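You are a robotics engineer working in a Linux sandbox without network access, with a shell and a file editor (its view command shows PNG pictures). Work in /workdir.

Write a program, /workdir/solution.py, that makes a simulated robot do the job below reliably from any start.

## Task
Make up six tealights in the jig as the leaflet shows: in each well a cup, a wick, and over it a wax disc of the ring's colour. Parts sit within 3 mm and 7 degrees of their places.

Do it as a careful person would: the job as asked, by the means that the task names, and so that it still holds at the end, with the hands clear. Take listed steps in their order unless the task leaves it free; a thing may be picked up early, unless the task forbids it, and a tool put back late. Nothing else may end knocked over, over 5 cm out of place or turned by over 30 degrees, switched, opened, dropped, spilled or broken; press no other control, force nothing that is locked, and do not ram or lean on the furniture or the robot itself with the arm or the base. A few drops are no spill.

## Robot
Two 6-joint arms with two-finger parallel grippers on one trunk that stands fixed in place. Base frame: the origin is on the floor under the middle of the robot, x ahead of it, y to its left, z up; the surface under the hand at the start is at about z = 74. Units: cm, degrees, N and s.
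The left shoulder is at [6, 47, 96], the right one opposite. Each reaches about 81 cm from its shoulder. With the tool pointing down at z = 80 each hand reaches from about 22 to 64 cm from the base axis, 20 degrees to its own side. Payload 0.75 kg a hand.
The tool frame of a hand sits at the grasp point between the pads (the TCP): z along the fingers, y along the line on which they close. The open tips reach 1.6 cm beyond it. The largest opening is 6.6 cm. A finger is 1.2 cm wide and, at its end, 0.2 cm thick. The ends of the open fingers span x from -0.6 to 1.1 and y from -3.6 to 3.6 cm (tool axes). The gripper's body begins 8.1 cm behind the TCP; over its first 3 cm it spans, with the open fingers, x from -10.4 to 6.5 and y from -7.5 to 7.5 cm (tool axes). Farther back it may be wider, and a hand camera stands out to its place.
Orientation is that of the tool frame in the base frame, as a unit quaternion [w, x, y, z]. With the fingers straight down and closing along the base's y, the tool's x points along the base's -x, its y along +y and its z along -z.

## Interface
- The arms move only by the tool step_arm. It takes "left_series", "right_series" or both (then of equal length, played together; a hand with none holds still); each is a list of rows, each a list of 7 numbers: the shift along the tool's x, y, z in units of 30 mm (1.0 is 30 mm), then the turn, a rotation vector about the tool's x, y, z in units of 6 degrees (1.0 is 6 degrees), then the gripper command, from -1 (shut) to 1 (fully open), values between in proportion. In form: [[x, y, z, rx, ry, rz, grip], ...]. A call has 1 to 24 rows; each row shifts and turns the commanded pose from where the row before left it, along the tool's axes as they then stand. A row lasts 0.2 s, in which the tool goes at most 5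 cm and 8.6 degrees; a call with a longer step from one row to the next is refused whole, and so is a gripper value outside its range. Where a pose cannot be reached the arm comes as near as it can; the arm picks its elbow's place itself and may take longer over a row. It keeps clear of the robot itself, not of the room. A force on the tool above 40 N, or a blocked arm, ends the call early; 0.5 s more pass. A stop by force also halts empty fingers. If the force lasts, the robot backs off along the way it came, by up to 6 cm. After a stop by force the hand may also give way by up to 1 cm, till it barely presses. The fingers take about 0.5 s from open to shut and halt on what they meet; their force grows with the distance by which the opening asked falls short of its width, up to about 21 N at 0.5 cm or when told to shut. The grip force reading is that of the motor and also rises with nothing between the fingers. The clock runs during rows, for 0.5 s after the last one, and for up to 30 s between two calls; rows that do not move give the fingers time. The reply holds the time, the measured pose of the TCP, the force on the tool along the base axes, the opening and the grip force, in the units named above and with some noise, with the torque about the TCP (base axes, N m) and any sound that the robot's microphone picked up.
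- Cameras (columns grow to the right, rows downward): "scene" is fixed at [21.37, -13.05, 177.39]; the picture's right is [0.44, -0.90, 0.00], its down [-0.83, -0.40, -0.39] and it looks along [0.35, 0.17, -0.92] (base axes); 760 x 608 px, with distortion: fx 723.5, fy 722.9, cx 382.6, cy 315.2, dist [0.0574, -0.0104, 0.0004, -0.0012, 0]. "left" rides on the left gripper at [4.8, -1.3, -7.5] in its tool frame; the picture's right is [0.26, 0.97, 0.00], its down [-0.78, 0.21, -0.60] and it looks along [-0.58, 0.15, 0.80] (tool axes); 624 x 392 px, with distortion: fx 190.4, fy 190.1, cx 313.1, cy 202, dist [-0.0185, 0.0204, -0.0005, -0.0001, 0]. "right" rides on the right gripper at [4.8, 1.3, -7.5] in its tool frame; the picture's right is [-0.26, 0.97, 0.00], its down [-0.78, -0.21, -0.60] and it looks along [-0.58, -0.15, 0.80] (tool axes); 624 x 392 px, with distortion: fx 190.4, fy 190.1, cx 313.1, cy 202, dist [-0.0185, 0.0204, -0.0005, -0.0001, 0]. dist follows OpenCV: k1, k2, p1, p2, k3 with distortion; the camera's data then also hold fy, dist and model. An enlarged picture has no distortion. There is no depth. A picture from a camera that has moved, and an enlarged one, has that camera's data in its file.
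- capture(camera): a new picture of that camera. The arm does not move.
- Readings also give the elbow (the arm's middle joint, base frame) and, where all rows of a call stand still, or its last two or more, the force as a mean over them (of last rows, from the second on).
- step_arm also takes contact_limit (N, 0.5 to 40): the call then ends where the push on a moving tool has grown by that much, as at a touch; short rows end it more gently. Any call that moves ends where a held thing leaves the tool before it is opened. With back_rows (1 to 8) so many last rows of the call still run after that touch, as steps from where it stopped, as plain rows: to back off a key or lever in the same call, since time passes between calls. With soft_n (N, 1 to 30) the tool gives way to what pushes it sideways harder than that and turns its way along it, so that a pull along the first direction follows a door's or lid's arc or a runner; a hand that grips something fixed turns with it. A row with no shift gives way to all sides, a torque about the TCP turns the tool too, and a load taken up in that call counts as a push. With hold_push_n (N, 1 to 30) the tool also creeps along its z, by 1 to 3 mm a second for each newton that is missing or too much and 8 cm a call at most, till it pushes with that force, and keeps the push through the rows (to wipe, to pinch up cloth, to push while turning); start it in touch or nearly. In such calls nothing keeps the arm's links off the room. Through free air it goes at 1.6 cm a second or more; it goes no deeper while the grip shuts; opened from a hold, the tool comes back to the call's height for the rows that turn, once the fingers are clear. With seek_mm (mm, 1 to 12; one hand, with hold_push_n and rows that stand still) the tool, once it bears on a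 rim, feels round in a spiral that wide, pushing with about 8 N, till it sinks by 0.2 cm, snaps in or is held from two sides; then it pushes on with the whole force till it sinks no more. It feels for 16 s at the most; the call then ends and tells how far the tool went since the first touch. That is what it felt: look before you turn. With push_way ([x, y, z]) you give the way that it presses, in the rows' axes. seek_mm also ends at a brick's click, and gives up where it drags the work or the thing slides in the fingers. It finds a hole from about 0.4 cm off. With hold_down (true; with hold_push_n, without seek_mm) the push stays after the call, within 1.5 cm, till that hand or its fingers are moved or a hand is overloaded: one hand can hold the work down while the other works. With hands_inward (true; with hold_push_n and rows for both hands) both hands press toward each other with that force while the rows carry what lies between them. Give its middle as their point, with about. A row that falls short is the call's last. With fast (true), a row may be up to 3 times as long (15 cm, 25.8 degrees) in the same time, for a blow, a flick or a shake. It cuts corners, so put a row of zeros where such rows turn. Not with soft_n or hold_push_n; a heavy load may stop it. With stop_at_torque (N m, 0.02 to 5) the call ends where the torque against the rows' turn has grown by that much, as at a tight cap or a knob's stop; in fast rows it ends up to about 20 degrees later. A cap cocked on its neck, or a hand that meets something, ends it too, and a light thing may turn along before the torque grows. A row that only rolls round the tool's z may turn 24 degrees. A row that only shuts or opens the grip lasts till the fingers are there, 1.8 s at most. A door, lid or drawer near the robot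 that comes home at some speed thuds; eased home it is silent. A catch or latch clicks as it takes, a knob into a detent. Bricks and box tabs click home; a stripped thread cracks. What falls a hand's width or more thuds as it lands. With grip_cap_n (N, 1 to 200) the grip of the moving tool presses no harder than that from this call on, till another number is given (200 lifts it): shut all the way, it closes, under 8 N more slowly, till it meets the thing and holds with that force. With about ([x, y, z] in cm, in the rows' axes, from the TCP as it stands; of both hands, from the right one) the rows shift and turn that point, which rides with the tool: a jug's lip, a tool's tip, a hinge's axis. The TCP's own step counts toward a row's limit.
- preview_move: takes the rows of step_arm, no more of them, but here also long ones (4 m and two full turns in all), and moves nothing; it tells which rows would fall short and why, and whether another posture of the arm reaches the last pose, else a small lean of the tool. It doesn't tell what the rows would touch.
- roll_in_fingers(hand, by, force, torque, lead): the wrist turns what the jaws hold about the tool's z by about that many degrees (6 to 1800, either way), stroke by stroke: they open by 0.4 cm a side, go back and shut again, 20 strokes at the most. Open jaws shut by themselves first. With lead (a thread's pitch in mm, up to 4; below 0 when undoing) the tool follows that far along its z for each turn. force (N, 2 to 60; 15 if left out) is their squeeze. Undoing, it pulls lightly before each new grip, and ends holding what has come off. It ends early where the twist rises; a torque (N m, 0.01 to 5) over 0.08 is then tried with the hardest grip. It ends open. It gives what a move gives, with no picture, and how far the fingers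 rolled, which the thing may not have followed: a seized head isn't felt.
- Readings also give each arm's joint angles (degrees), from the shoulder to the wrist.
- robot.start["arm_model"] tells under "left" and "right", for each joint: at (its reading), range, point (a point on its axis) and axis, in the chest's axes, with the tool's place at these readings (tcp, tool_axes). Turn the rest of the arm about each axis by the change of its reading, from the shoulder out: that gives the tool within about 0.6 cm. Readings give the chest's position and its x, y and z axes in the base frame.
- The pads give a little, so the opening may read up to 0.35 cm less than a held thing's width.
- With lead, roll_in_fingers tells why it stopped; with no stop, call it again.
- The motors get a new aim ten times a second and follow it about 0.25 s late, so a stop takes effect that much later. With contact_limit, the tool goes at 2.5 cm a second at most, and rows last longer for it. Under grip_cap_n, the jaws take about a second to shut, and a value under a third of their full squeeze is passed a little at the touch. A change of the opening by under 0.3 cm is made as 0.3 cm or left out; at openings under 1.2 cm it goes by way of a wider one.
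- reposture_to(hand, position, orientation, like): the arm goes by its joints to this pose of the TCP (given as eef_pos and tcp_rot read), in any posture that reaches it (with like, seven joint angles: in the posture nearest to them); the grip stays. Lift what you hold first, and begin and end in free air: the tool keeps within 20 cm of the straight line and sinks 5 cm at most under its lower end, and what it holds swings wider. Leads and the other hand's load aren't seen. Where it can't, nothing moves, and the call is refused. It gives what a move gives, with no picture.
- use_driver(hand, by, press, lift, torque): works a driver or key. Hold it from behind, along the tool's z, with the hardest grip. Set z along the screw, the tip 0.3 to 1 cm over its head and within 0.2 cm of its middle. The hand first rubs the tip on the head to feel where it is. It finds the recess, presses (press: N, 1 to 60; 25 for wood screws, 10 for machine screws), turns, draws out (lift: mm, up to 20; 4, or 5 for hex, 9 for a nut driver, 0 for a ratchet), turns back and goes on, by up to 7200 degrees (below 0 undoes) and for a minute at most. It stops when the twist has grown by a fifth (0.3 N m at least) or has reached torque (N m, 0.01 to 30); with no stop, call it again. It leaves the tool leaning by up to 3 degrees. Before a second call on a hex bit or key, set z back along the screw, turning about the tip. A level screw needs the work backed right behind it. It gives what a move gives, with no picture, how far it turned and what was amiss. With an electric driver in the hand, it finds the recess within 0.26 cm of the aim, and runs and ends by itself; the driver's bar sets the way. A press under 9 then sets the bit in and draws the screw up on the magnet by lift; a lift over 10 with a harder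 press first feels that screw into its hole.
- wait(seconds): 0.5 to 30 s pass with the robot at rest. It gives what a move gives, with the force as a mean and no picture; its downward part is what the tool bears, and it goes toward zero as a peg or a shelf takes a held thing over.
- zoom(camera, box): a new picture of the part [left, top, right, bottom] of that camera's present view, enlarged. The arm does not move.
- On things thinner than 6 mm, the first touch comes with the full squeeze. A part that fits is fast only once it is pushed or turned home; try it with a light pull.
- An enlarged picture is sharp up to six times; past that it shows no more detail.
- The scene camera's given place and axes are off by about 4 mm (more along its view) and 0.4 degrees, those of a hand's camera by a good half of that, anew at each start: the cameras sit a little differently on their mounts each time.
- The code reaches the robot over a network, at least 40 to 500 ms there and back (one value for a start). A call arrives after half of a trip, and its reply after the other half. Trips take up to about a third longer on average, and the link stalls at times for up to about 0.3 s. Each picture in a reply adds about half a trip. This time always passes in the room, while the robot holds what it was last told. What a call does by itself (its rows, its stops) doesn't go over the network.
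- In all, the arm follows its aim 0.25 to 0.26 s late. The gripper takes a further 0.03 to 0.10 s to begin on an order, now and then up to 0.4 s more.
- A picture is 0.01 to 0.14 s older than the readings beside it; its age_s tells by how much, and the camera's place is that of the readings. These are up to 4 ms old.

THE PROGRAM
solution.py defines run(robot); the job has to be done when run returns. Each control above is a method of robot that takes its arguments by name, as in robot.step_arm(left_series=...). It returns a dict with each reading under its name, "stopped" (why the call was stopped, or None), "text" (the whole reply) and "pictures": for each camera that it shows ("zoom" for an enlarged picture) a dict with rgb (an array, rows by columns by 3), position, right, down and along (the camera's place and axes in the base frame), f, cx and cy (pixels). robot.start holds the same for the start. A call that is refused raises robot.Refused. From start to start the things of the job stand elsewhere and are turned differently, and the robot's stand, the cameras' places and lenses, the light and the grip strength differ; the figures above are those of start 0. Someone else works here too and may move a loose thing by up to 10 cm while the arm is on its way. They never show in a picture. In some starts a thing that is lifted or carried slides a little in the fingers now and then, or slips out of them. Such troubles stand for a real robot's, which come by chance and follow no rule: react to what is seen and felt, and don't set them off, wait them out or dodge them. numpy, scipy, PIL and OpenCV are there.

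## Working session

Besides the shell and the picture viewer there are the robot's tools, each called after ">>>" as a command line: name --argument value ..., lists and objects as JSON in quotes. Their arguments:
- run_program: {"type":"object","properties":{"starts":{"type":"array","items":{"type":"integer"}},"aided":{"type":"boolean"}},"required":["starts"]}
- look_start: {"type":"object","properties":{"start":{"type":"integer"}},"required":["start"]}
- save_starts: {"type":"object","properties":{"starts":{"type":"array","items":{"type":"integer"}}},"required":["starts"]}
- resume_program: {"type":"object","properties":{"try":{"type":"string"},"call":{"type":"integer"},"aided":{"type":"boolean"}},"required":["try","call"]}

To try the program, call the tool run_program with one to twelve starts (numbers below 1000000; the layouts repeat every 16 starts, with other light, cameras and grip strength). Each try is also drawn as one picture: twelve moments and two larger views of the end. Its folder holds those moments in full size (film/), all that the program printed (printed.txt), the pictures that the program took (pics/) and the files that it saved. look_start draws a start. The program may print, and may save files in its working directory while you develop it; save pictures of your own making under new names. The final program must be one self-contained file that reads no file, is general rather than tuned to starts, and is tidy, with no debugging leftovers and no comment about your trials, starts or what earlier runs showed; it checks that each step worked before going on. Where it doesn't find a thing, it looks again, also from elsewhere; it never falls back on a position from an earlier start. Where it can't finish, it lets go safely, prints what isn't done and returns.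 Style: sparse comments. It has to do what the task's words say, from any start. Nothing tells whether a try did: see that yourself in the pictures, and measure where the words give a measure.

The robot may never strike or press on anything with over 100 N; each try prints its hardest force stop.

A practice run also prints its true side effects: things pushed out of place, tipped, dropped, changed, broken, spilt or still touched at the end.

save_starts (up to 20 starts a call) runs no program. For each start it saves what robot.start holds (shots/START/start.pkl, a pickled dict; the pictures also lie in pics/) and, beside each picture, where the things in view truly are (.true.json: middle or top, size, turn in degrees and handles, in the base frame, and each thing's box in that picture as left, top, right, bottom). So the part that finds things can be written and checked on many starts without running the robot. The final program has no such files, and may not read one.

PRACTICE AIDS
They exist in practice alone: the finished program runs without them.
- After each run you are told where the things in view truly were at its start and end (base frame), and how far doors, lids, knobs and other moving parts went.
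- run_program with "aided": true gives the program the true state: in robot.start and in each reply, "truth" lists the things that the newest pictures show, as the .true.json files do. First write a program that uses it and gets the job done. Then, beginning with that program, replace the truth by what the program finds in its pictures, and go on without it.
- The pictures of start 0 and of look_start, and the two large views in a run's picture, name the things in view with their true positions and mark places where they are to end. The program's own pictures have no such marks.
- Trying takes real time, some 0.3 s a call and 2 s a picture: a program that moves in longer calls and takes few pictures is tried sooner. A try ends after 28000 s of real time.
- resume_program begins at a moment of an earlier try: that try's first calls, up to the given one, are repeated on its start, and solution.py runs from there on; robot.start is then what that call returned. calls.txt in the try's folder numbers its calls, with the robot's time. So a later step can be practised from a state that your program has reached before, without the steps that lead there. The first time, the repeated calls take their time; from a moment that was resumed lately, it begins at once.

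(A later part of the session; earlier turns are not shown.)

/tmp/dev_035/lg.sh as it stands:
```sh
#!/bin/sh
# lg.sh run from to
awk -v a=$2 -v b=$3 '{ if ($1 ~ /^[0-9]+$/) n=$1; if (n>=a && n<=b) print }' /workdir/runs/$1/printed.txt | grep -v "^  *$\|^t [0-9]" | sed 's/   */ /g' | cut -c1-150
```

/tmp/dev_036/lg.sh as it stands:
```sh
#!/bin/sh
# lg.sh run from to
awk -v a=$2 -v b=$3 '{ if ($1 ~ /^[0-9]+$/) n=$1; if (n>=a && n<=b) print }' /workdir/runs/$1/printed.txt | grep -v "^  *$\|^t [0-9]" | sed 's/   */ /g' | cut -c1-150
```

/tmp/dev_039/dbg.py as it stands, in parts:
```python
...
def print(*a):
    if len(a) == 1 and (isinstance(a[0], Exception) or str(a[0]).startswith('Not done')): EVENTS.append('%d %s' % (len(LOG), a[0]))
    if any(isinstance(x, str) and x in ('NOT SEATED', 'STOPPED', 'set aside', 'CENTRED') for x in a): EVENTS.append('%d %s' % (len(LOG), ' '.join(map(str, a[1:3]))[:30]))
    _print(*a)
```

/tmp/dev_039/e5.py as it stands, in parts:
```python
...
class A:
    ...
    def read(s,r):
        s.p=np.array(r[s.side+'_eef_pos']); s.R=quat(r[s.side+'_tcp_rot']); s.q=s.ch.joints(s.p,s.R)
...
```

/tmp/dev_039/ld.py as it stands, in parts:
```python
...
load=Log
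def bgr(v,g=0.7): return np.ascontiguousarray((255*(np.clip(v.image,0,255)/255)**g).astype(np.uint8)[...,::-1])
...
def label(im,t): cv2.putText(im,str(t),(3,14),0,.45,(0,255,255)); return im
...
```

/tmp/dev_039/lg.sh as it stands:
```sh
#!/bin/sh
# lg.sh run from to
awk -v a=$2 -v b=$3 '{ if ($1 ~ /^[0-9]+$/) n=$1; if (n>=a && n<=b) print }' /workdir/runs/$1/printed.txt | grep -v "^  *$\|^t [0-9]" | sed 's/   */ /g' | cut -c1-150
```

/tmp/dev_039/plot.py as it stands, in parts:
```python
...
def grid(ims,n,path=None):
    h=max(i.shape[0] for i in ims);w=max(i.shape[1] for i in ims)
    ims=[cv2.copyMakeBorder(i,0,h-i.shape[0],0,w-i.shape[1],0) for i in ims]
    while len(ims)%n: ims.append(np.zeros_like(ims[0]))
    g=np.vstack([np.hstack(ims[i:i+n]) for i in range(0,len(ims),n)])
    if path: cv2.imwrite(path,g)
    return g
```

View /workdir/runs/041_start52/film.png

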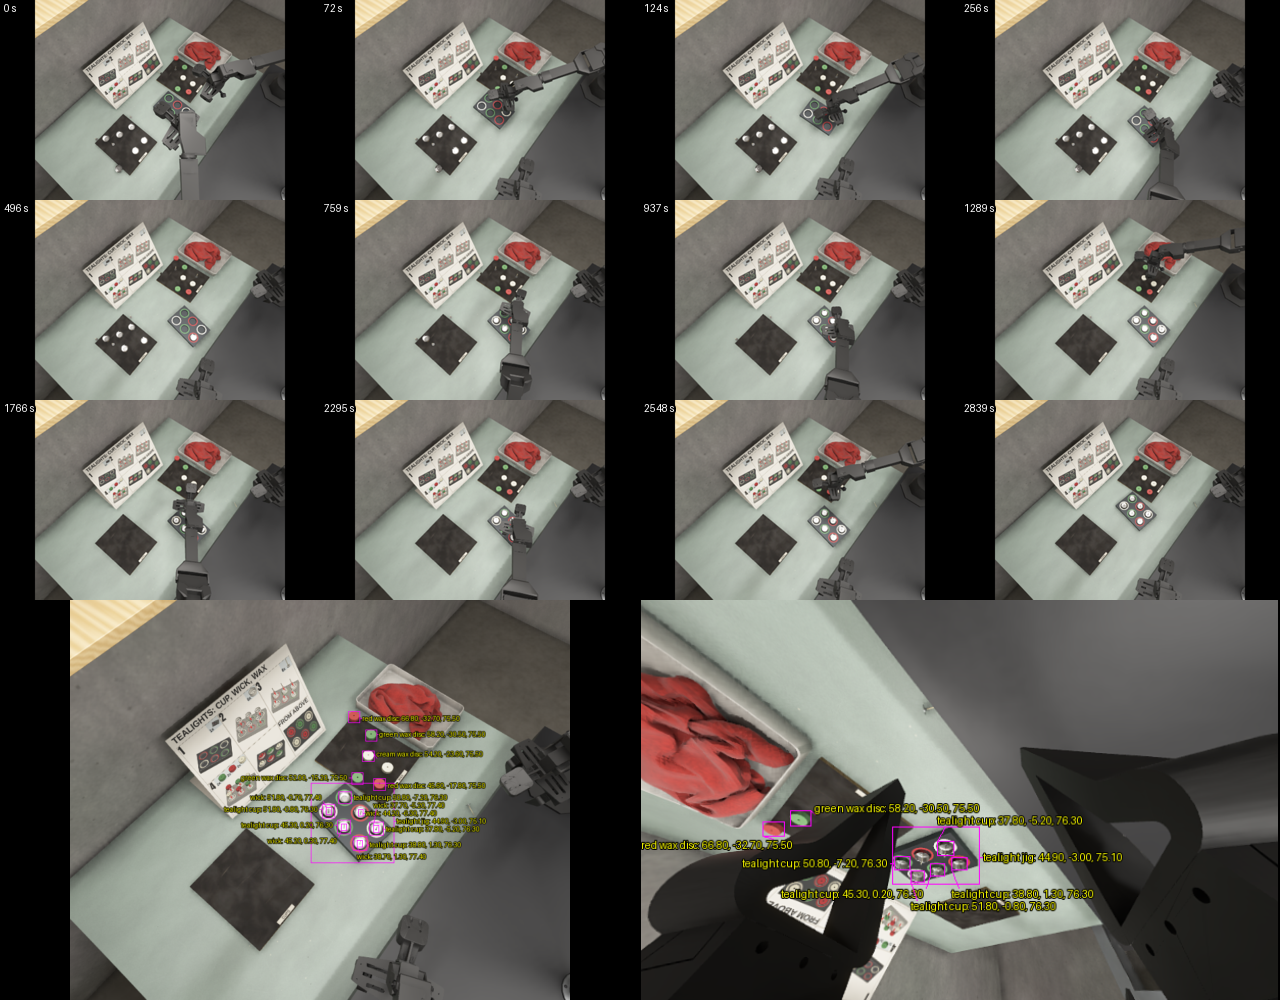

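```bash
cd /workdir && cat dev/p6_job.py; cat dev/dbg.py; cat dev/ld.py
```

```text
# ---------------------------------------------------------------- the job

class Lost(Exception):
    """A thing is not where it was expected, or cannot be handled there."""


class Bench:
    """What is known of the work place, and the ways of looking at it."""
    HOVER = TABLE + 7.2

    def __init__(self, robot):
        self.arms, self.busy = [Arm(robot, side) for side in ('left', 'right')], None
        self.scene, self.jig, self.table = Scene(robot), Jig(), None
        self.loose, self.doubted, self.colours, self.searched_in_vain = [], [], [], []
        self.stacks, self.latest = [{} for _ in Jig.WELLS], None

    @property
    def placed(self):
        return [part.carried(self.jig.p, self.jig.R) for stack in self.stacks for part in stack.values()]

    def use(self, arm):
        if self.busy not in (None, arm):
            self.busy.park()
        self.busy = arm

    def nearest_arm(self, p):
        return min(self.arms, key=lambda arm: norm(p - arm.chain.shoulder))

    def lookout(self, arm, target, height):
        """The handiest pose at that height over the target in which the tool points at it, or as near it as can be."""
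        for shortfall in range(0, 20, 2):
            aim = target + shortfall * unit((arm.chain.shoulder - target) * [1, 1, 0])
            R = leans(arm, aim)
            p = aim + R[..., 2] * height / R[:, 2:, 2]
            cost = strain(arm, p, R) + 10 * np.maximum(1 - self.table.room(p, R, [OPEN]), 0)
            if cost.min() < 20:
                return p[cost.argmin()], R[cost.argmin()]
        raise Lost('a place is out of reach')

    def fit_jig(self, view, p, R, extra=(), **options):
        for part in [part.carried(p, R) for stack in self.stacks for part in stack.values()] + list(extra):
            view = view.without(part.surface(), 0.1)
        return self.jig.fit([view], p, R, **options)

    def find_jig(self):
        """Find the jig with the scene camera, which the first sight of it also sets level."""
        self.use(None)
        middle, first = np.array([46, 0, TABLE]), self.jig.p is None
        view = self.scene.look(cube(middle, np.array([28, 30, 0])))
        p, R, _ = self.jig.search(view, middle, 22, rad(np.arange(-90, 90, 1.5)) + (0 if first else self.jig.yaw))
        view = self.scene.look(cube(p, np.array([11, 11, 0])))
        p, R, quality = self.fit_jig(view, p, R)
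        if quality < 0.25:
            raise Lost('the jig is not in sight')
        if first:
            rings = (p + Jig.WELLS @ R.T)[:, None] + 2.45 * heading(np.arange(24) * np.pi / 12)
            redness = np.median(-np.diff(np.log(view.colour(rings) + 5))[..., 0], 1)
            self.white = np.median(redness)
            self.colours = [colour_name(value - self.white) for value in redness]
            p, R = self.scene.level(p, R, Jig.TOP)
        self.jig.place(np.r_[p[:2], Jig.TOP], R)

    def sight_jig(self, arm, reach, twist):
        """The jig's pose as the hand camera sees it, and that view."""
        view = arm.look(self.jig.bounds(1 + reach / 2))
        p, R, spans = self.jig.p, self.jig.R, (0.4, 0.25, 0.12, 0.06, 0.04)
        if reach:
            p, R, _ = self.jig.search(view, p, reach, self.jig.yaw + rad(np.arange(-twist, twist + 1)))
            spans = (0.8, 0.6) + spans
        p, R, quality = self.fit_jig(view, p, R, spans=spans)
        return (p, R, view) if quality > 0.3 else None

    def calibrate(self, arm, count):
        """Fit the arm's model to views of the jig from postures that differ widely."""
        self.use(arm)
        self.beware()
        arm.sightings, arm.opening = [], OPEN
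        R = (leans(arm, self.jig.p, 36)[:, None] @ about(2, rad([-90, -45, 0, 45, 90]))).reshape(-1, 3, 3)
        p = self.jig.p - 10 * R[..., 2]
        cost = np.where(self.table.room(p, R, [OPEN]) > 3, strain(arm, p, R), np.inf)
        q, k = arm.solve(p, R) * [2, 2, 2, 1, 1, 0.5], cost.argmin()
        novelty = np.where(cost < cost[k] + 0.25 * count, np.inf, 0)
        for _ in range(2 * count):
            arm.travel(p[k], R[k])
            sight = self.sight_jig(arm, 4 if len(arm.sightings) < 3 else 2, 8)
            if sight:
                place, axes, view = sight
                spin = self.jig.R @ axes.T
                arm.sightings.append((arm.q, self.jig.p + spin @ (view.position - place), spin @ view.axes))
                arm.calibrate()
            if len(arm.sightings) == count:
                return
            novelty = np.minimum(novelty, norm(q - q[k], axis=1))
            k = novelty.argmax()
        raise Lost('the hand camera does not find the jig')

    def sift(self, view, centre, reach, axes):
        """The parts that a view shows near the centre. Upright ones are sought apart: many lines pass for a wick."""
        found = []
        for shape in axes:
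            guesses = match(shape, axes[shape][:1], [view], centre, reach, int(0.7 * reach)) \
                + match(shape, axes[shape][1:], [view], centre, reach, int((2.5 if shape is WICK else 1.5) * reach))
            for guess in guesses:
                part = self.table.rest(guess, view.position)
                if guess.score < (0.4 if shape is WICK else 0.15) or not self.table.may_hold(part.p):
                    continue
                part = self.table.rest(refine(part, [view], stiffness=(4, 4, 400, 30, 30, 30)), view.position)
                if part.score > 0.35 and self.credible(part, view):
                    found.append(self.coloured(part, view))
        return found

    def credible(self, part, view):
        return plausible(part, view, self.table.on_mat(part)) and not self.bare_well(part, view)

    def bare_well(self, part, view):
        """Whether what has the outline of a cup is an empty well, with a floor no brighter than the jig's top."""
        well, out = self.well_under(part), heading(np.arange(32) * np.pi / 16)
        if part.shape is not CUP or well is None:
            return False
        floor = view.colour(self.jig.wells[well] - Jig.DEPTH * UP + np.reshape([0.4, 0.8, 1.2], (3, 1, 1)) * out)
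        top = view.colour(self.jig.wells[well] + 3 * out[None])
        return np.percentile(floor[..., 1], 90) + 5 < 1.5 * (np.median(top[..., 1]) + 5)

    def well_under(self, part):
        distance = norm((self.jig.wells - part.middle)[:, :2], axis=1)
        return distance.argmin() if distance.min() < 2.6 else None

    def coloured(self, part, view):
        if part.shape is DISC:
            return replace(part, colour=colour_name(np.median(-np.diff(face(part, view))[:, 0]) - self.white))
        return part

    def adopt(self, found):
        """Keep the likeliest sightings, as many of each kind as are still to be placed."""
        found = [replace(part, score=part.score - 0.15 * self.doubts(part.middle))
                 for part in found if not self.accounted(part)]
        found = distinct([part for part in found if part.score > 0.22] + self.loose)
        self.loose = [part for shape in SHAPES for part in
                      [part for part in found if part.shape is shape][:len(self.lacking(shape))]]

    def doubts(self, p):
        """How often something has gone wrong at this point."""
        return sum(norm(p - spot) < 1.5 for spot in self.doubted)

    def accounted(self, part):
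        """Whether a sighting is only that of something already placed, or of the well itself."""
        well = self.well_under(part)
        if well is None:
            return False
        if part.shape is WICK and part.tilt > 12:
            return part.score < 0.5
        return part.shape in self.stacks[well] or part.score < 0.55 or (
            part.shape is DISC and WICK not in self.stacks[well] and part.middle[2] < Jig.TOP + 0.5)

    def lacking(self, shape):
        return [well for well, stack in enumerate(self.stacks) if shape not in stack]

    def missing(self, shape):
        """Whether fewer parts of this kind are surely in sight than are still to be placed."""
        return sum(part.shape is shape and part.score > 0.45 for part in self.loose) < len(self.lacking(shape))

    def survey(self):
        """Find the jig and, if any is unaccounted for, the parts."""
        self.find_jig()
        if self.table is None:
            self.table = Table(self.scene.look(cube(np.array([52, 0, TABLE]), np.array([24, 56, 0]))), self.jig)
        if any(map(self.missing, SHAPES)):
            centres = [np.array([x, y, TABLE + 1.5]) for x, y in product((31, 48, 65), np.arange(-42.5, 45, 17))]
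            self.adopt([part for centre in centres for part in
                        self.sift(self.scene.look(cube(centre, np.array([11, 11, 1.5]))), centre, 12.5, USUAL)])

    def wanted(self, shape):
        """Each loose part of this kind with each well that it could go into."""
        return [(part, well) for part in self.loose for well in self.lacking(shape)
                if part.shape is shape and part.colour in ('', self.colours[well])]

    def search(self, shape):
        """Go over the table with the hand cameras, from where a part was last handled, till none is missing."""
        spots = [np.array([x, y, TABLE + 1.5]) for x, y in product(range(24, 75, 10), range(-50, 51, 10))]
        spots = sorted([*self.jig.wells, *filter(self.table.may_hold, spots)], key=lambda p: norm(p - self.latest))
        axes = {shape: np.vstack([RESTING[shape], LEANING[shape]])}
        self.beware()
        for centre in [part.middle for part in self.loose if part.shape is shape and part.score <= 0.45] + spots:
            arm = self.nearest_arm(centre + [0, 15 * np.sign(self.latest[1]), 0])
            self.use(arm)
            arm.opening = OPEN
            arm.travel(*self.lookout(arm, centre, 11), 86)
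            found = self.sift(arm.look(cube(centre, np.array([9, 9, 1]))), centre, 7.5, axes)
            self.adopt([part for part in found if part.score - self.table.oddness(part) > 0.5])
            if self.wanted(shape) and not self.missing(shape):
                return
        self.searched_in_vain.append(shape)
        raise Lost(f'a {shape.name} is not in sight')

    def identify(self, part, views):
        """The part's pose as the views show it, near where it was."""
        shape, well, spans = part.shape, self.well_under(part), (0.2, 0.15, 0.1, 0.06)
        in_cup = well is not None and CUP in self.stacks[well] and shape is WICK
        fits = [refine(replace(part, in_cup=in_cup), views, spans)]
        for axes, count, gives in ((RESTING[shape], 3, (1e6, 10)), (LEANING[shape], 6, (10,))):
            guesses = match(shape, axes, views, part.middle, 2.5, count, in_cup)
            if count == 3:
                guesses += [self.table.rest(match(shape, axes, [view], part.middle, 2.5, 1, in_cup)[0], view.position)
                            for view in views]
            guesses += [guess.flipped() for guess in guesses if shape is DISC]
            fits += [refine(guess, views, spans, (4, 4, 4, give, give, 10)) for guess, give in product(guesses, gives)]
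        fits = [fit for fit in fits if fit.score > 0.35 and self.table.hover(fit) > -0.5
                and any(self.credible(fit, view) for view in views)]
        if not fits:
            self.doubted.append(part.middle)
            raise Lost(f'no {shape.name} there')
        best = max(fits, key=lambda fit: self.merit(fit, views))
        return replace(best, colour=part.colour, score=max(best.score, 0.5))

    def merit(self, part, views):
        ends = np.mean([ends_show(part, view) for view in views]) if part.shape is WICK else 1
        return part.score - 0.3 * (1 - ends) - self.table.oddness(part)

    def look_twice(self, arm, part, p, R):
        """Views of a part past the open fingers, from two places to either side of the pose."""
        self.table.beware(self.table.heights(self.loose + self.placed + [part]))
        side = unit(R[:, 1] * [1, 1, 0])
        steps = np.array(list(product(np.arange(-7, 8), (-4, -2.5, -1, 0.5, 2), (0, 2))))
        places, turned = p + steps @ [side, np.cross(UP, side), UP], np.tile(R, (len(steps), 1, 1))
        seen = arm.sight.shows((np.vstack([part.surface()[::3], cube(part.middle, 1.3)]) - places[:, None]) @ R)
        cost = 10 * (1 - seen.mean(1)) + 0.02 * dot(steps, steps) + 0.2 * abs(steps[:, 1] + 1) \
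            + 5 * np.maximum(1 - self.table.room(places, turned, [OPEN]), 0) + 100 * ~arm.reaches(places, R)
        cost = cost + cost[:, None] + 0.6 * np.maximum(7 - abs(steps[:, 0] - steps[:, :1]), 0)
        arm.opening, views = OPEN, []
        for place in sorted(places[list(np.unravel_index(cost.argmin(), cost.shape))], key=lambda a: -norm(a - p)):
            self.go(arm, place, R)
            views.append(arm.look(cube(part.middle, 3.2)))
        return views

    def go(self, arm, p, R):
        """Move on at hovering height, or higher for a long way or a turn."""
        here, turned = arm.pose()
        arm.travel(p, R, self.HOVER + 3 * (norm(here - p) > 10 or norm(rotvec(R @ turned.T)) > 0.3))

    def seat(self, shape, well):
        """The part as it is to sit in the well: a wick or disc goes by the cup."""
        centre = self.stacks[well][CUP].p if CUP in self.stacks[well] else Jig.WELLS[well]
        return Part(shape, np.r_[centre[:2], shape.seat - Jig.DEPTH], np.eye(3)).carried(self.jig.p, self.jig.R)

    def claim(self, part, views):
        """Count the part as placed if the views show it seated in the well under it."""
        shape, well = part.shape, self.well_under(part)
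        if well is None or len(self.stacks[well]) != SHAPES.index(shape) or part.colour not in ('', self.colours[well]):
            return False
        seat = replace(self.seat(shape, well), in_cup=shape is not CUP, colour=part.colour)
        if shape is DISC:
            stem = self.stacks[well][WICK].carried(self.jig.p, self.jig.R).p + np.outer([1.35, WICK.height], UP)
            views = [view.without(stem, 0.13) for view in views]
        stiffness = (4, 4, 1e3 if shape is WICK else 4) + (1e5 if shape is DISC else 10,) * 3
        fit = refine(seat, views, (0.2, 0.12, 0.08, 0.06), stiffness)
        offset = fit.middle - seat.middle
        if fit.score < (0.45 if shape is CUP else 0.25) or all(self.bare_well(fit, view) for view in views):
            return False
        if fit.tilt > 5 or max(norm(offset[:2]), abs(offset[2])) > 0.22:
            return False
        self.stacks[well][shape] = fit.relative(self.jig.p, self.jig.R)
        return True

    def audit(self):
        """Strike out the tealights that the scene camera does not show."""
        self.find_jig()
        view = self.scene.look(self.jig.bounds(1))
        for stack, colour in zip(self.stacks, self.colours):
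            if DISC in stack and self.coloured(stack[DISC].carried(self.jig.p, self.jig.R), view).colour != colour:
                del stack[DISC]

    def beware(self, well=None, shift=0.0):
        """Set the obstacles for the hand, but for the wick of that well."""
        placed = [part.carried(self.jig.p, self.jig.R) for k, stack in enumerate(self.stacks)
                  for part in stack.values() if k != well or part.shape is CUP]
        self.table.beware(self.table.heights(self.loose + placed) + shift)


# ---- development only
import pickle, time, json
np.set_printoptions(precision=2, suppress=True, linewidth=200)
LOG = []; SENDS = []
def pack(v):
    if isinstance(v, View): return ('view', cv2.imencode('.jpg', np.clip(v.image + .5, 0, 255).astype(np.uint8), [1, 97, cv2.IMWRITE_JPEG_SAMPLING_FACTOR, cv2.IMWRITE_JPEG_SAMPLING_FACTOR_444])[1], v.position, v.axes, v.f, v.centre, np.packbits(v.free))
    if isinstance(v, Part): return ('part', v.shape.name, v.p, v.R, v.score, v.colour, v.in_cup)
    if isinstance(v, list): return [pack(x) for x in v]
    return v
def keep(tag, **kw):
    LOG.append((tag, {k: pack(v) for k, v in kw.items()}))
def dump():
    keep('sends', s=tuple(SENDS))
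    pickle.dump(LOG, open('log.pkl', 'wb'))
def say(*a):
    print('%4d %5.0f' % (len(LOG), NOW[0]), *[('%.2f' % x if isinstance(x, (float, np.floating)) else x) for x in a])
NOW = [0, None]; LAST = [None, None]
def wrapm(cls, name, after):
    f = getattr(cls, name)
    def g(self, *a, **k):
        r = f(self, *a, **k); after(self, r, *a, **k); return r
    setattr(cls, name, g)
def _read(s, r, *a): NOW[0] = r.get('t', NOW[0]); NOW[1] = r
wrapm(Arm, 'read', _read)
wrapm(Arm, 'look', lambda s, v, *a: keep('look', v=v, side=s.side, tool=s.pose(), width=s.width, t=NOW[0]))
wrapm(Scene, 'look', lambda s, v, *a: keep('scene', v=v))
Part.__repr__ = lambda s: '<%s%s %s t%.0f@%.0f s%.2f>' % (s.colour[:1], s.shape.name, s.p, s.tilt, deg(np.arctan2(s.axis[1], s.axis[0])), s.score)
def truth(robot):
    return robot.capture(camera='scene').get('truth')
def trace():
    def ident(s, r, part, views, *a): say('  ident', r, 'hover %.2f' % s.table.hover(r)); keep('ident', part=r, prior=part, n=len(views))
    wrapm(Bench, 'identify', ident)
    fi = Job.inspect
    fl = locate
    def loc(held, views):
        LAST[1] = fl(held, views); return LAST[1]
    fr = refine
    def ref(*a, **k):
        LAST[0] = fr(*a, **k); return LAST[0]
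    globals()['locate'], globals()['refine'] = loc, ref
    def insp(s, arm, *a):
        held = s.held; LAST[1] = None
        try: fi(s, arm, *a)
        finally:
            if LAST[1]: told(arm, held, LAST[1])
    def told(arm, held, r):
        say('  held', r.p, 'beta %.0f' % angle_between(r.axis, -UP), 'd', r.p - held.p, '%.1f deg' % angle_between(r.axis, held.axis), 's%.2f' % r.score, 'w', arm.width)
        keep('held', part=r.carried(*arm.pose()), prior=held.carried(*arm.pose()))
    Job.inspect = insp
    def cg(s, r, arm, part, *a):
        w = r[2]; r = r[:2]; h = part.relative(*r); say('  grasp', arm.side, 'DIA' if part.shape is WICK and w > 1 else 'FACE' if part.shape is WICK and abs(h.axis[1]) > .7 else '', 'tilt %.0f beta %.0f' % (angle_between(r[1][:, 2], -UP), angle_between(h.axis, -UP)), h.p, 'q', deg(arm.solve(*r)).round(), 'room', s.table.room(r[0][None], r[1][None], (w, w + SPARE)))
    wrapm(Job, 'choose_grasp', cg)
    def st(s, r, p, *a, point=np.zeros(3), **k):
        t, R = s.pose(); say('    settle', (10 * (t + R @ point - p)).round(1), a, NOW[1][s.side + '_ft_force'])
    wrapm(Arm, 'settle', st)
    fc = Bench.claim
    def sd(s, part, views):
        well = s.well_under(part); LAST[0] = None; seat = well is not None and s.seat(part.shape, well); r = fc(s, part, views); fit = LAST[0]
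        if fit:
            say('SEATED' if r else 'NOT SEATED', well, fit, 'off', fit.middle - seat.middle); keep('claim', part=fit, ok=r)
        return r
    Bench.claim = sd
    def sv(s, r):
        say('survey', s.jig.p, deg(s.jig.yaw), [int(sum(p.shape is h and p.score > .5 for p in s.loose)) for h in SHAPES], [len(s.lacking(h)) for h in SHAPES])
        keep('survey', loose=s.loose, jig=(s.jig.p, s.jig.R), colours=s.colours, white=s.white)
        if not any(t == 'table' for t, _ in LOG): keep('table', floor=s.table.floor.astype('f4'), fixed=s.table.fixed.astype('f4'), back=s.table.back)
    wrapm(Bench, 'survey', sv)
    fs = Arm.send
    def send(s, commands, **k):
        try: fs(s, commands, **k)
        except Stopped as e: say('STOPPED', e); raise
        finally: SENDS.append((len(LOG), s.side, len(commands), s.aim, s.command, s.q, s.lag(s.q), NOW[1][s.side + '_ft_force']))
    Arm.send = send
    wrapm(Job, 'centre_disc', lambda *a: say('CENTRED', 'disc'))
    def sa(s, r, arm): say('set aside')
    wrapm(Job, 'set_aside', sa)
    def stroked(s, r, arm, point, way, length, hooked):
        say('stroke', point, way[:2], length, hooked, 'from', s.jig.p, deg(s.jig.yaw))
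    wrapm(Job, 'stroke', stroked)
    f = Bench.fit_jig
    def fj(s, view, p, R, extra=(), **k):
        r = f(s, view, p, R, extra, **k)
        if len(extra): say('  jig d', r[0] - p, '%.2f deg q%.2f' % (deg(rotvec(r[1] @ R.T)[2]), r[2]))
        return r
    Bench.fit_jig = fj
    def cal(s, r):
        q, position, axes = (np.array(c) for c in zip(*s.sightings)); p, R = s.camera(q); spin = rotvec(R @ np.swapaxes(axes, 1, 2))
        shift = p - position + np.cross(spin, 12 * axes[..., 2])
        say('cal', s.side, len(q), deg(q[-1]).round(), 'rms mm %.2f deg %.2f' % (10 * shift.std(), deg(spin.std())))
    wrapm(Arm, 'calibrate', cal)

def summary(job):
    print(' ' * 2000)
    print('t %.0f' % NOW[0], 'placed', len(job.placed), 'events:', '; '.join(EVENTS).replace('NOT SEATED', 'NS').replace('set aside', 'SA')[:600])
EVENTS = []
_print = print
def print(*a):
    if len(a) == 1 and (isinstance(a[0], Exception) or str(a[0]).startswith('Not done')): EVENTS.append('%d %s' % (len(LOG), a[0]))
    if any(isinstance(x, str) and x in ('NOT SEATED', 'STOPPED', 'set aside', 'CENTRED') for x in a): EVENTS.append('%d %s' % (len(LOG), ' '.join(map(str, a[1:3]))[:30]))
    _print(*a)
import pickle,sys,glob,time,numpy as np,cv2
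sys.path.insert(0,'/workdir/dev')
from plot import *
import os
for f in sorted(glob.glob('/workdir/dev/p[0-9]_*.py')): exec(compile(open(f).read(),f,'exec'))
np.set_printoptions(precision=2,suppress=True,linewidth=220)
Part.__repr__ = lambda s: '<%s%s %s t%.0f@%.0f s%.2f>' % (s.colour[:1], s.shape.name, s.p, s.tilt, deg(np.arctan2(s.axis[1], s.axis[0])), s.score)
def unpack(v):
    if isinstance(v,list): return [unpack(x) for x in v]
    if isinstance(v,tuple) and len(v) and isinstance(v[0],str):
        if v[0]=='part': return Part({'cup':CUP,'wick':WICK,'disc':DISC}[v[1]],*v[2:])
        if v[0]=='view':
            im=v[1] if v[1].ndim==3 else cv2.imdecode(v[1],1); sh=im.shape[:2]
            return View(im.astype(np.float32),*v[2:6],np.unpackbits(v[6])[:sh[0]*sh[1]].reshape(sh) if len(v)>6 else np.pad(np.ones(np.subtract(sh,6),np.uint8),3))
    return v
class Log:
    def __init__(s,run): s.L=pickle.load(open(glob.glob(f'/workdir/runs/{run}*/log.pkl')[0],'rb'))
    def __len__(s): return len(s.L)
    def __getitem__(s,i):
        d={k:unpack(v) for k,v in s.L[i][1].items()}
        if 'tool' in d: d['v'].tool=d['tool']
        return d
    def tags(s,t): return [i for i,x in enumerate(s.L) if x[0]==t]
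load=Log
def bgr(v,g=0.7): return np.ascontiguousarray((255*(np.clip(v.image,0,255)/255)**g).astype(np.uint8)[...,::-1])
def dots(im,v,P,c=(0,0,255),r=1):
    for u in v.project(np.reshape(P,(-1,3))): cv2.circle(im,(int(round(u[0]*8)),int(round(u[1]*8))),r*8,c,-1,cv2.LINE_AA,3)
    return im
def label(im,t): cv2.putText(im,str(t),(3,14),0,.45,(0,255,255)); return im
def show(L,items,path,n=4,half=2.8,scale=62,raw=False):
    """items: (look index, part index or Part or None)"""
    ims=[]
    for i,j in items:
        v=L[i]['v']; part=L[j]['part'] if isinstance(j,int) else j
        if isinstance(part,Part): pv=v.patch(part.middle,half,scale)
        else: pv=v.patch(part,half,scale)
        im=bgr(pv); im[pv.free==0]=(im[pv.free==0]*0.75).astype(np.uint8)
        if isinstance(part,Part) and not raw: dots(im,pv,part.shape.outline(part.p,part.R,pv)[0])
        ims.append(label(im,'%d %s'%(i,'%.2f'%agreement(part,[v]) if isinstance(part,Part) else '')))
    grid(ims,n,path)
def rh_map(items,rs,hs):
    """edge strength along circles (r,h) about the part's axis; items: (view, p, R)"""
    out=np.zeros((len(hs),len(rs))); ang=np.linspace(0,2*np.pi,90,endpoint=False)
    for v,p,R in items:
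        o=heading(ang)@R.T; t=heading(ang+np.pi/2)@R.T
        for a,h in enumerate(hs):
            P=p+h*R[:,2]+rs[:,None,None]*o
            n=unit(np.cross(P-v.position,t))
            c=norm(v.colour(P+0.015*n)-v.colour(P-0.015*n),axis=-1); c=c/(c+20)
            out[a]+=(c*v.shows(P)).mean(1)
    return out/len(items)
def rh_show(M,rs,hs,k=4):
    im=cv2.resize((255*(M-M.min())/np.ptp(M)).astype(np.uint8),None,fx=k,fy=k,interpolation=cv2.INTER_CUBIC); im=cv2.cvtColor(im,8)[::-1].copy()
    from scipy.ndimage import maximum_filter
    pk=np.argwhere((M==maximum_filter(M,9))&(M>M.min()+0.45*np.ptp(M)))
    for a,b in pk: cv2.putText(im,'%.2f,%.2f'%(rs[b],hs[a]),(max(0,b*k-70),max(10,im.shape[0]-a*k-6)),0,.4,(0,255,255))
    print([(round(rs[b],3),round(hs[a],2),round(M[a,b],2)) for a,b in pk])
    return im
def tile(L,i,c=None,part=None,half=2.4,scale=58,g=0.85):
    while L.L[i][0] not in ('look','scene','end'): i+=1
    v=L[i]['v']
    if c is None: c=part.middle if part else L[i]['tool'][0]+L[i]['tool'][1]@[0.1,0,2.6]
    pv=v.patch(np.array(c,float),half,scale); im=bgr(pv,g); im[pv.free==0]=(im[pv.free==0]*0.75).astype(np.uint8)
    if part: dots(im,pv,part.outline(part.p,part.R,pv)[0])
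    return label(im,'%d %s'%(i,'%.2f'%agreement(part,[v]) if part else ''))
def bench(L,k=0):
    b=Bench.__new__(Bench); s=L[L.tags('survey')[k]]; t=L[L.tags('table')[0]]
    b.jig=Jig(); b.jig.p,b.jig.R=s['jig']; b.stacks=[{} for _ in range(6)]; b.doubted=[]; b.loose=[]; b.white=s['white']; b.colours=s['colours']
    T=Table.__new__(Table); T.jig=b.jig; T.floor=t['floor'].astype(float).round(2); T.fixed=t['fixed'].astype(float).round(2); T.sure=cv2.erode(T.floor,np.ones((5,5))); b.table=T; T.back=t['back']
    T.points=np.dstack([T.CORNER+np.indices(T.CELLS).transpose(1,2,0)*T.PITCH,np.full(T.CELLS,T.MAT_TOP)]); T.off_mat=T.distances(T.floor==TABLE); T.near=T.far=T.fixed
    return b
def truth(start,name):
    import json
    return [t for t in json.load(open(f'/workdir/shots/{start%16}/pics/000_scene.true.json'))['things'] if name in t['name']]
```

```bash
cd /workdir && sh dev/lg.sh 041_start52 205 240; cat > /tmp/v1.py <<'E'
exec(open('/workdir/dev/ld.py').read())
L=load('041_start52')
print([(i,L.L[i][0]) for i in range(220,262)])
ims=[]
for i in range(222,238):
    if L.L[i][0]=='look':
        im=bgr(L[i]['v']); im=cv2.resize(im,(400,int(400*im.shape[0]/im.shape[1]))); ims.append(label(im,i))
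grid(ims,4,'/tmp/a.png')
E
python3 /tmp/v1.py
```

```text
 206 996 jig d [-0.01 -0. -0.02] -0.02 deg q0.74
 206 1000 settle [1.9 0.7 0.1] (0.3, 0.5, 3) [-7.2, -9.0, 2.4]
 206 1010 settle [-0.5 -0.2 0.2] (0.05, 0.08, 12) [-1.8, -1.3, 0.0]
 208 1019 SEATED 2 <wick [33.24 -3.11 75.65] t0@-179 s0.40> off [-0.05 -0.06 0. ]
 211 1036 ident <wick [68.24 38.7 73.94] t0@113 s0.61> hover -0.06
 212 1036 grasp left tilt 15 beta 15 [ 0.7 -0. 3.37] q [ -8. 18. -35. -1. 58. -3.] room [1.56]
 212 1048 settle [ 0.6 0.4 -0.6] (0.1, 0.06, 6) [-9.1, 1.5, 3.3]
 214 1057 held [0.65 0.02 3.23] beta 13 d [-0.09 0.02 -0.07] 2.1 deg s0.81 w 0.07
 217 1067 held [0.61 0.03 3.21] beta 13 d [-0.04 0. -0.02] 0.1 deg s0.60 w 0.07
 219 1067 jig d [ 0.01 -0.01 -0.02] 0.12 deg q0.57
 219 1072 settle [0.9 0.3 0.2] (0.3, 0.5, 3) [0.4, -1.4, 3.6]
 219 1083 settle [-0.2 -0.1 0.1] (0.05, 0.08, 12) [-2.1, 3.3, -0.1]
 221 1092 SEATED 3 <wick [34.11 3.57 75.63] t0@-36 s0.66> off [-0.03 0.06 0. ]
 224 1110 ident <wick [ 68.02 -16.62 74.7 ] t101@3 s0.50> hover -0.02
 225 1110 grasp right tilt 38 beta 135 [-1.93 0. -0.19] q [ 23. 12. -33. 4. 31. -150.] room [-0.34]
 227 1126 ident <wick [ 68.11 -16.62 74.66] t101@3 s0.67> hover -0.07
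 228 1126 grasp right DIA tilt 42 beta 142 [0.35 0. 1.28] q [ 30. 15. -42. -34. 32. 54.] room [-0.39]
 230 1145 ident <wick [ 68.01 -16.61 74.71] t101@3 s0.54> hover -0.01
 231 1145 grasp right tilt 38 beta 135 [-1.93 0. -0.19] q [ 23. 12. -33. 5. 31. -151.] room [-0.34]
 233 1164 ident <wick [ 68.09 -16.63 74.67] t101@3 s0.66> hover -0.05
 234 1164 grasp right DIA tilt 42 beta 142 [0.35 0. 1.28] q [ 30. 15. -42. -34. 32. 55.] room [-0.39]
 234 1191 settle [ 2.2 -0.3 3.6] (0.1, 0.06, 6) [4.8, -1.1, 10.9]
 236 1201 held [ 0.49 -0. 1.19] beta 143 d [-0.28 -0. -0.21] 0.0 deg s0.09 w 0.00
the wick is not in the fingers as it was
[(220, 'look'), (221, 'claim'), (222, 'look'), (223, 'look'), (224, 'ident'), (225, 'look'), (226, 'look'), (227, 'ident'), (228, 'look'), (229, 'look'), (230, 'ident'), (231, 'look'), (232, 'look'), (233, 'ident'), (234, 'look'), (235, 'look'), (236, 'held'), (237, 'scene'), (238, 'scene'), (239, 'scene'), (240, 'scene'), (241, 'scene'), (242, 'scene'), (243, 'scene'), (244, 'scene'), (245, 'scene'), (246, 'scene'), (247, 'scene'), (248, 'scene'), (249, 'scene'), (250, 'scene'), (251, 'scene'), (252, 'scene'), (253, 'scene'), (254, 'scene'), (255, 'scene'), (256, 'scene'), (257, 'survey'), (258, 'look'), (259, 'look'), (260, 'look'), (261, 'look')]
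```

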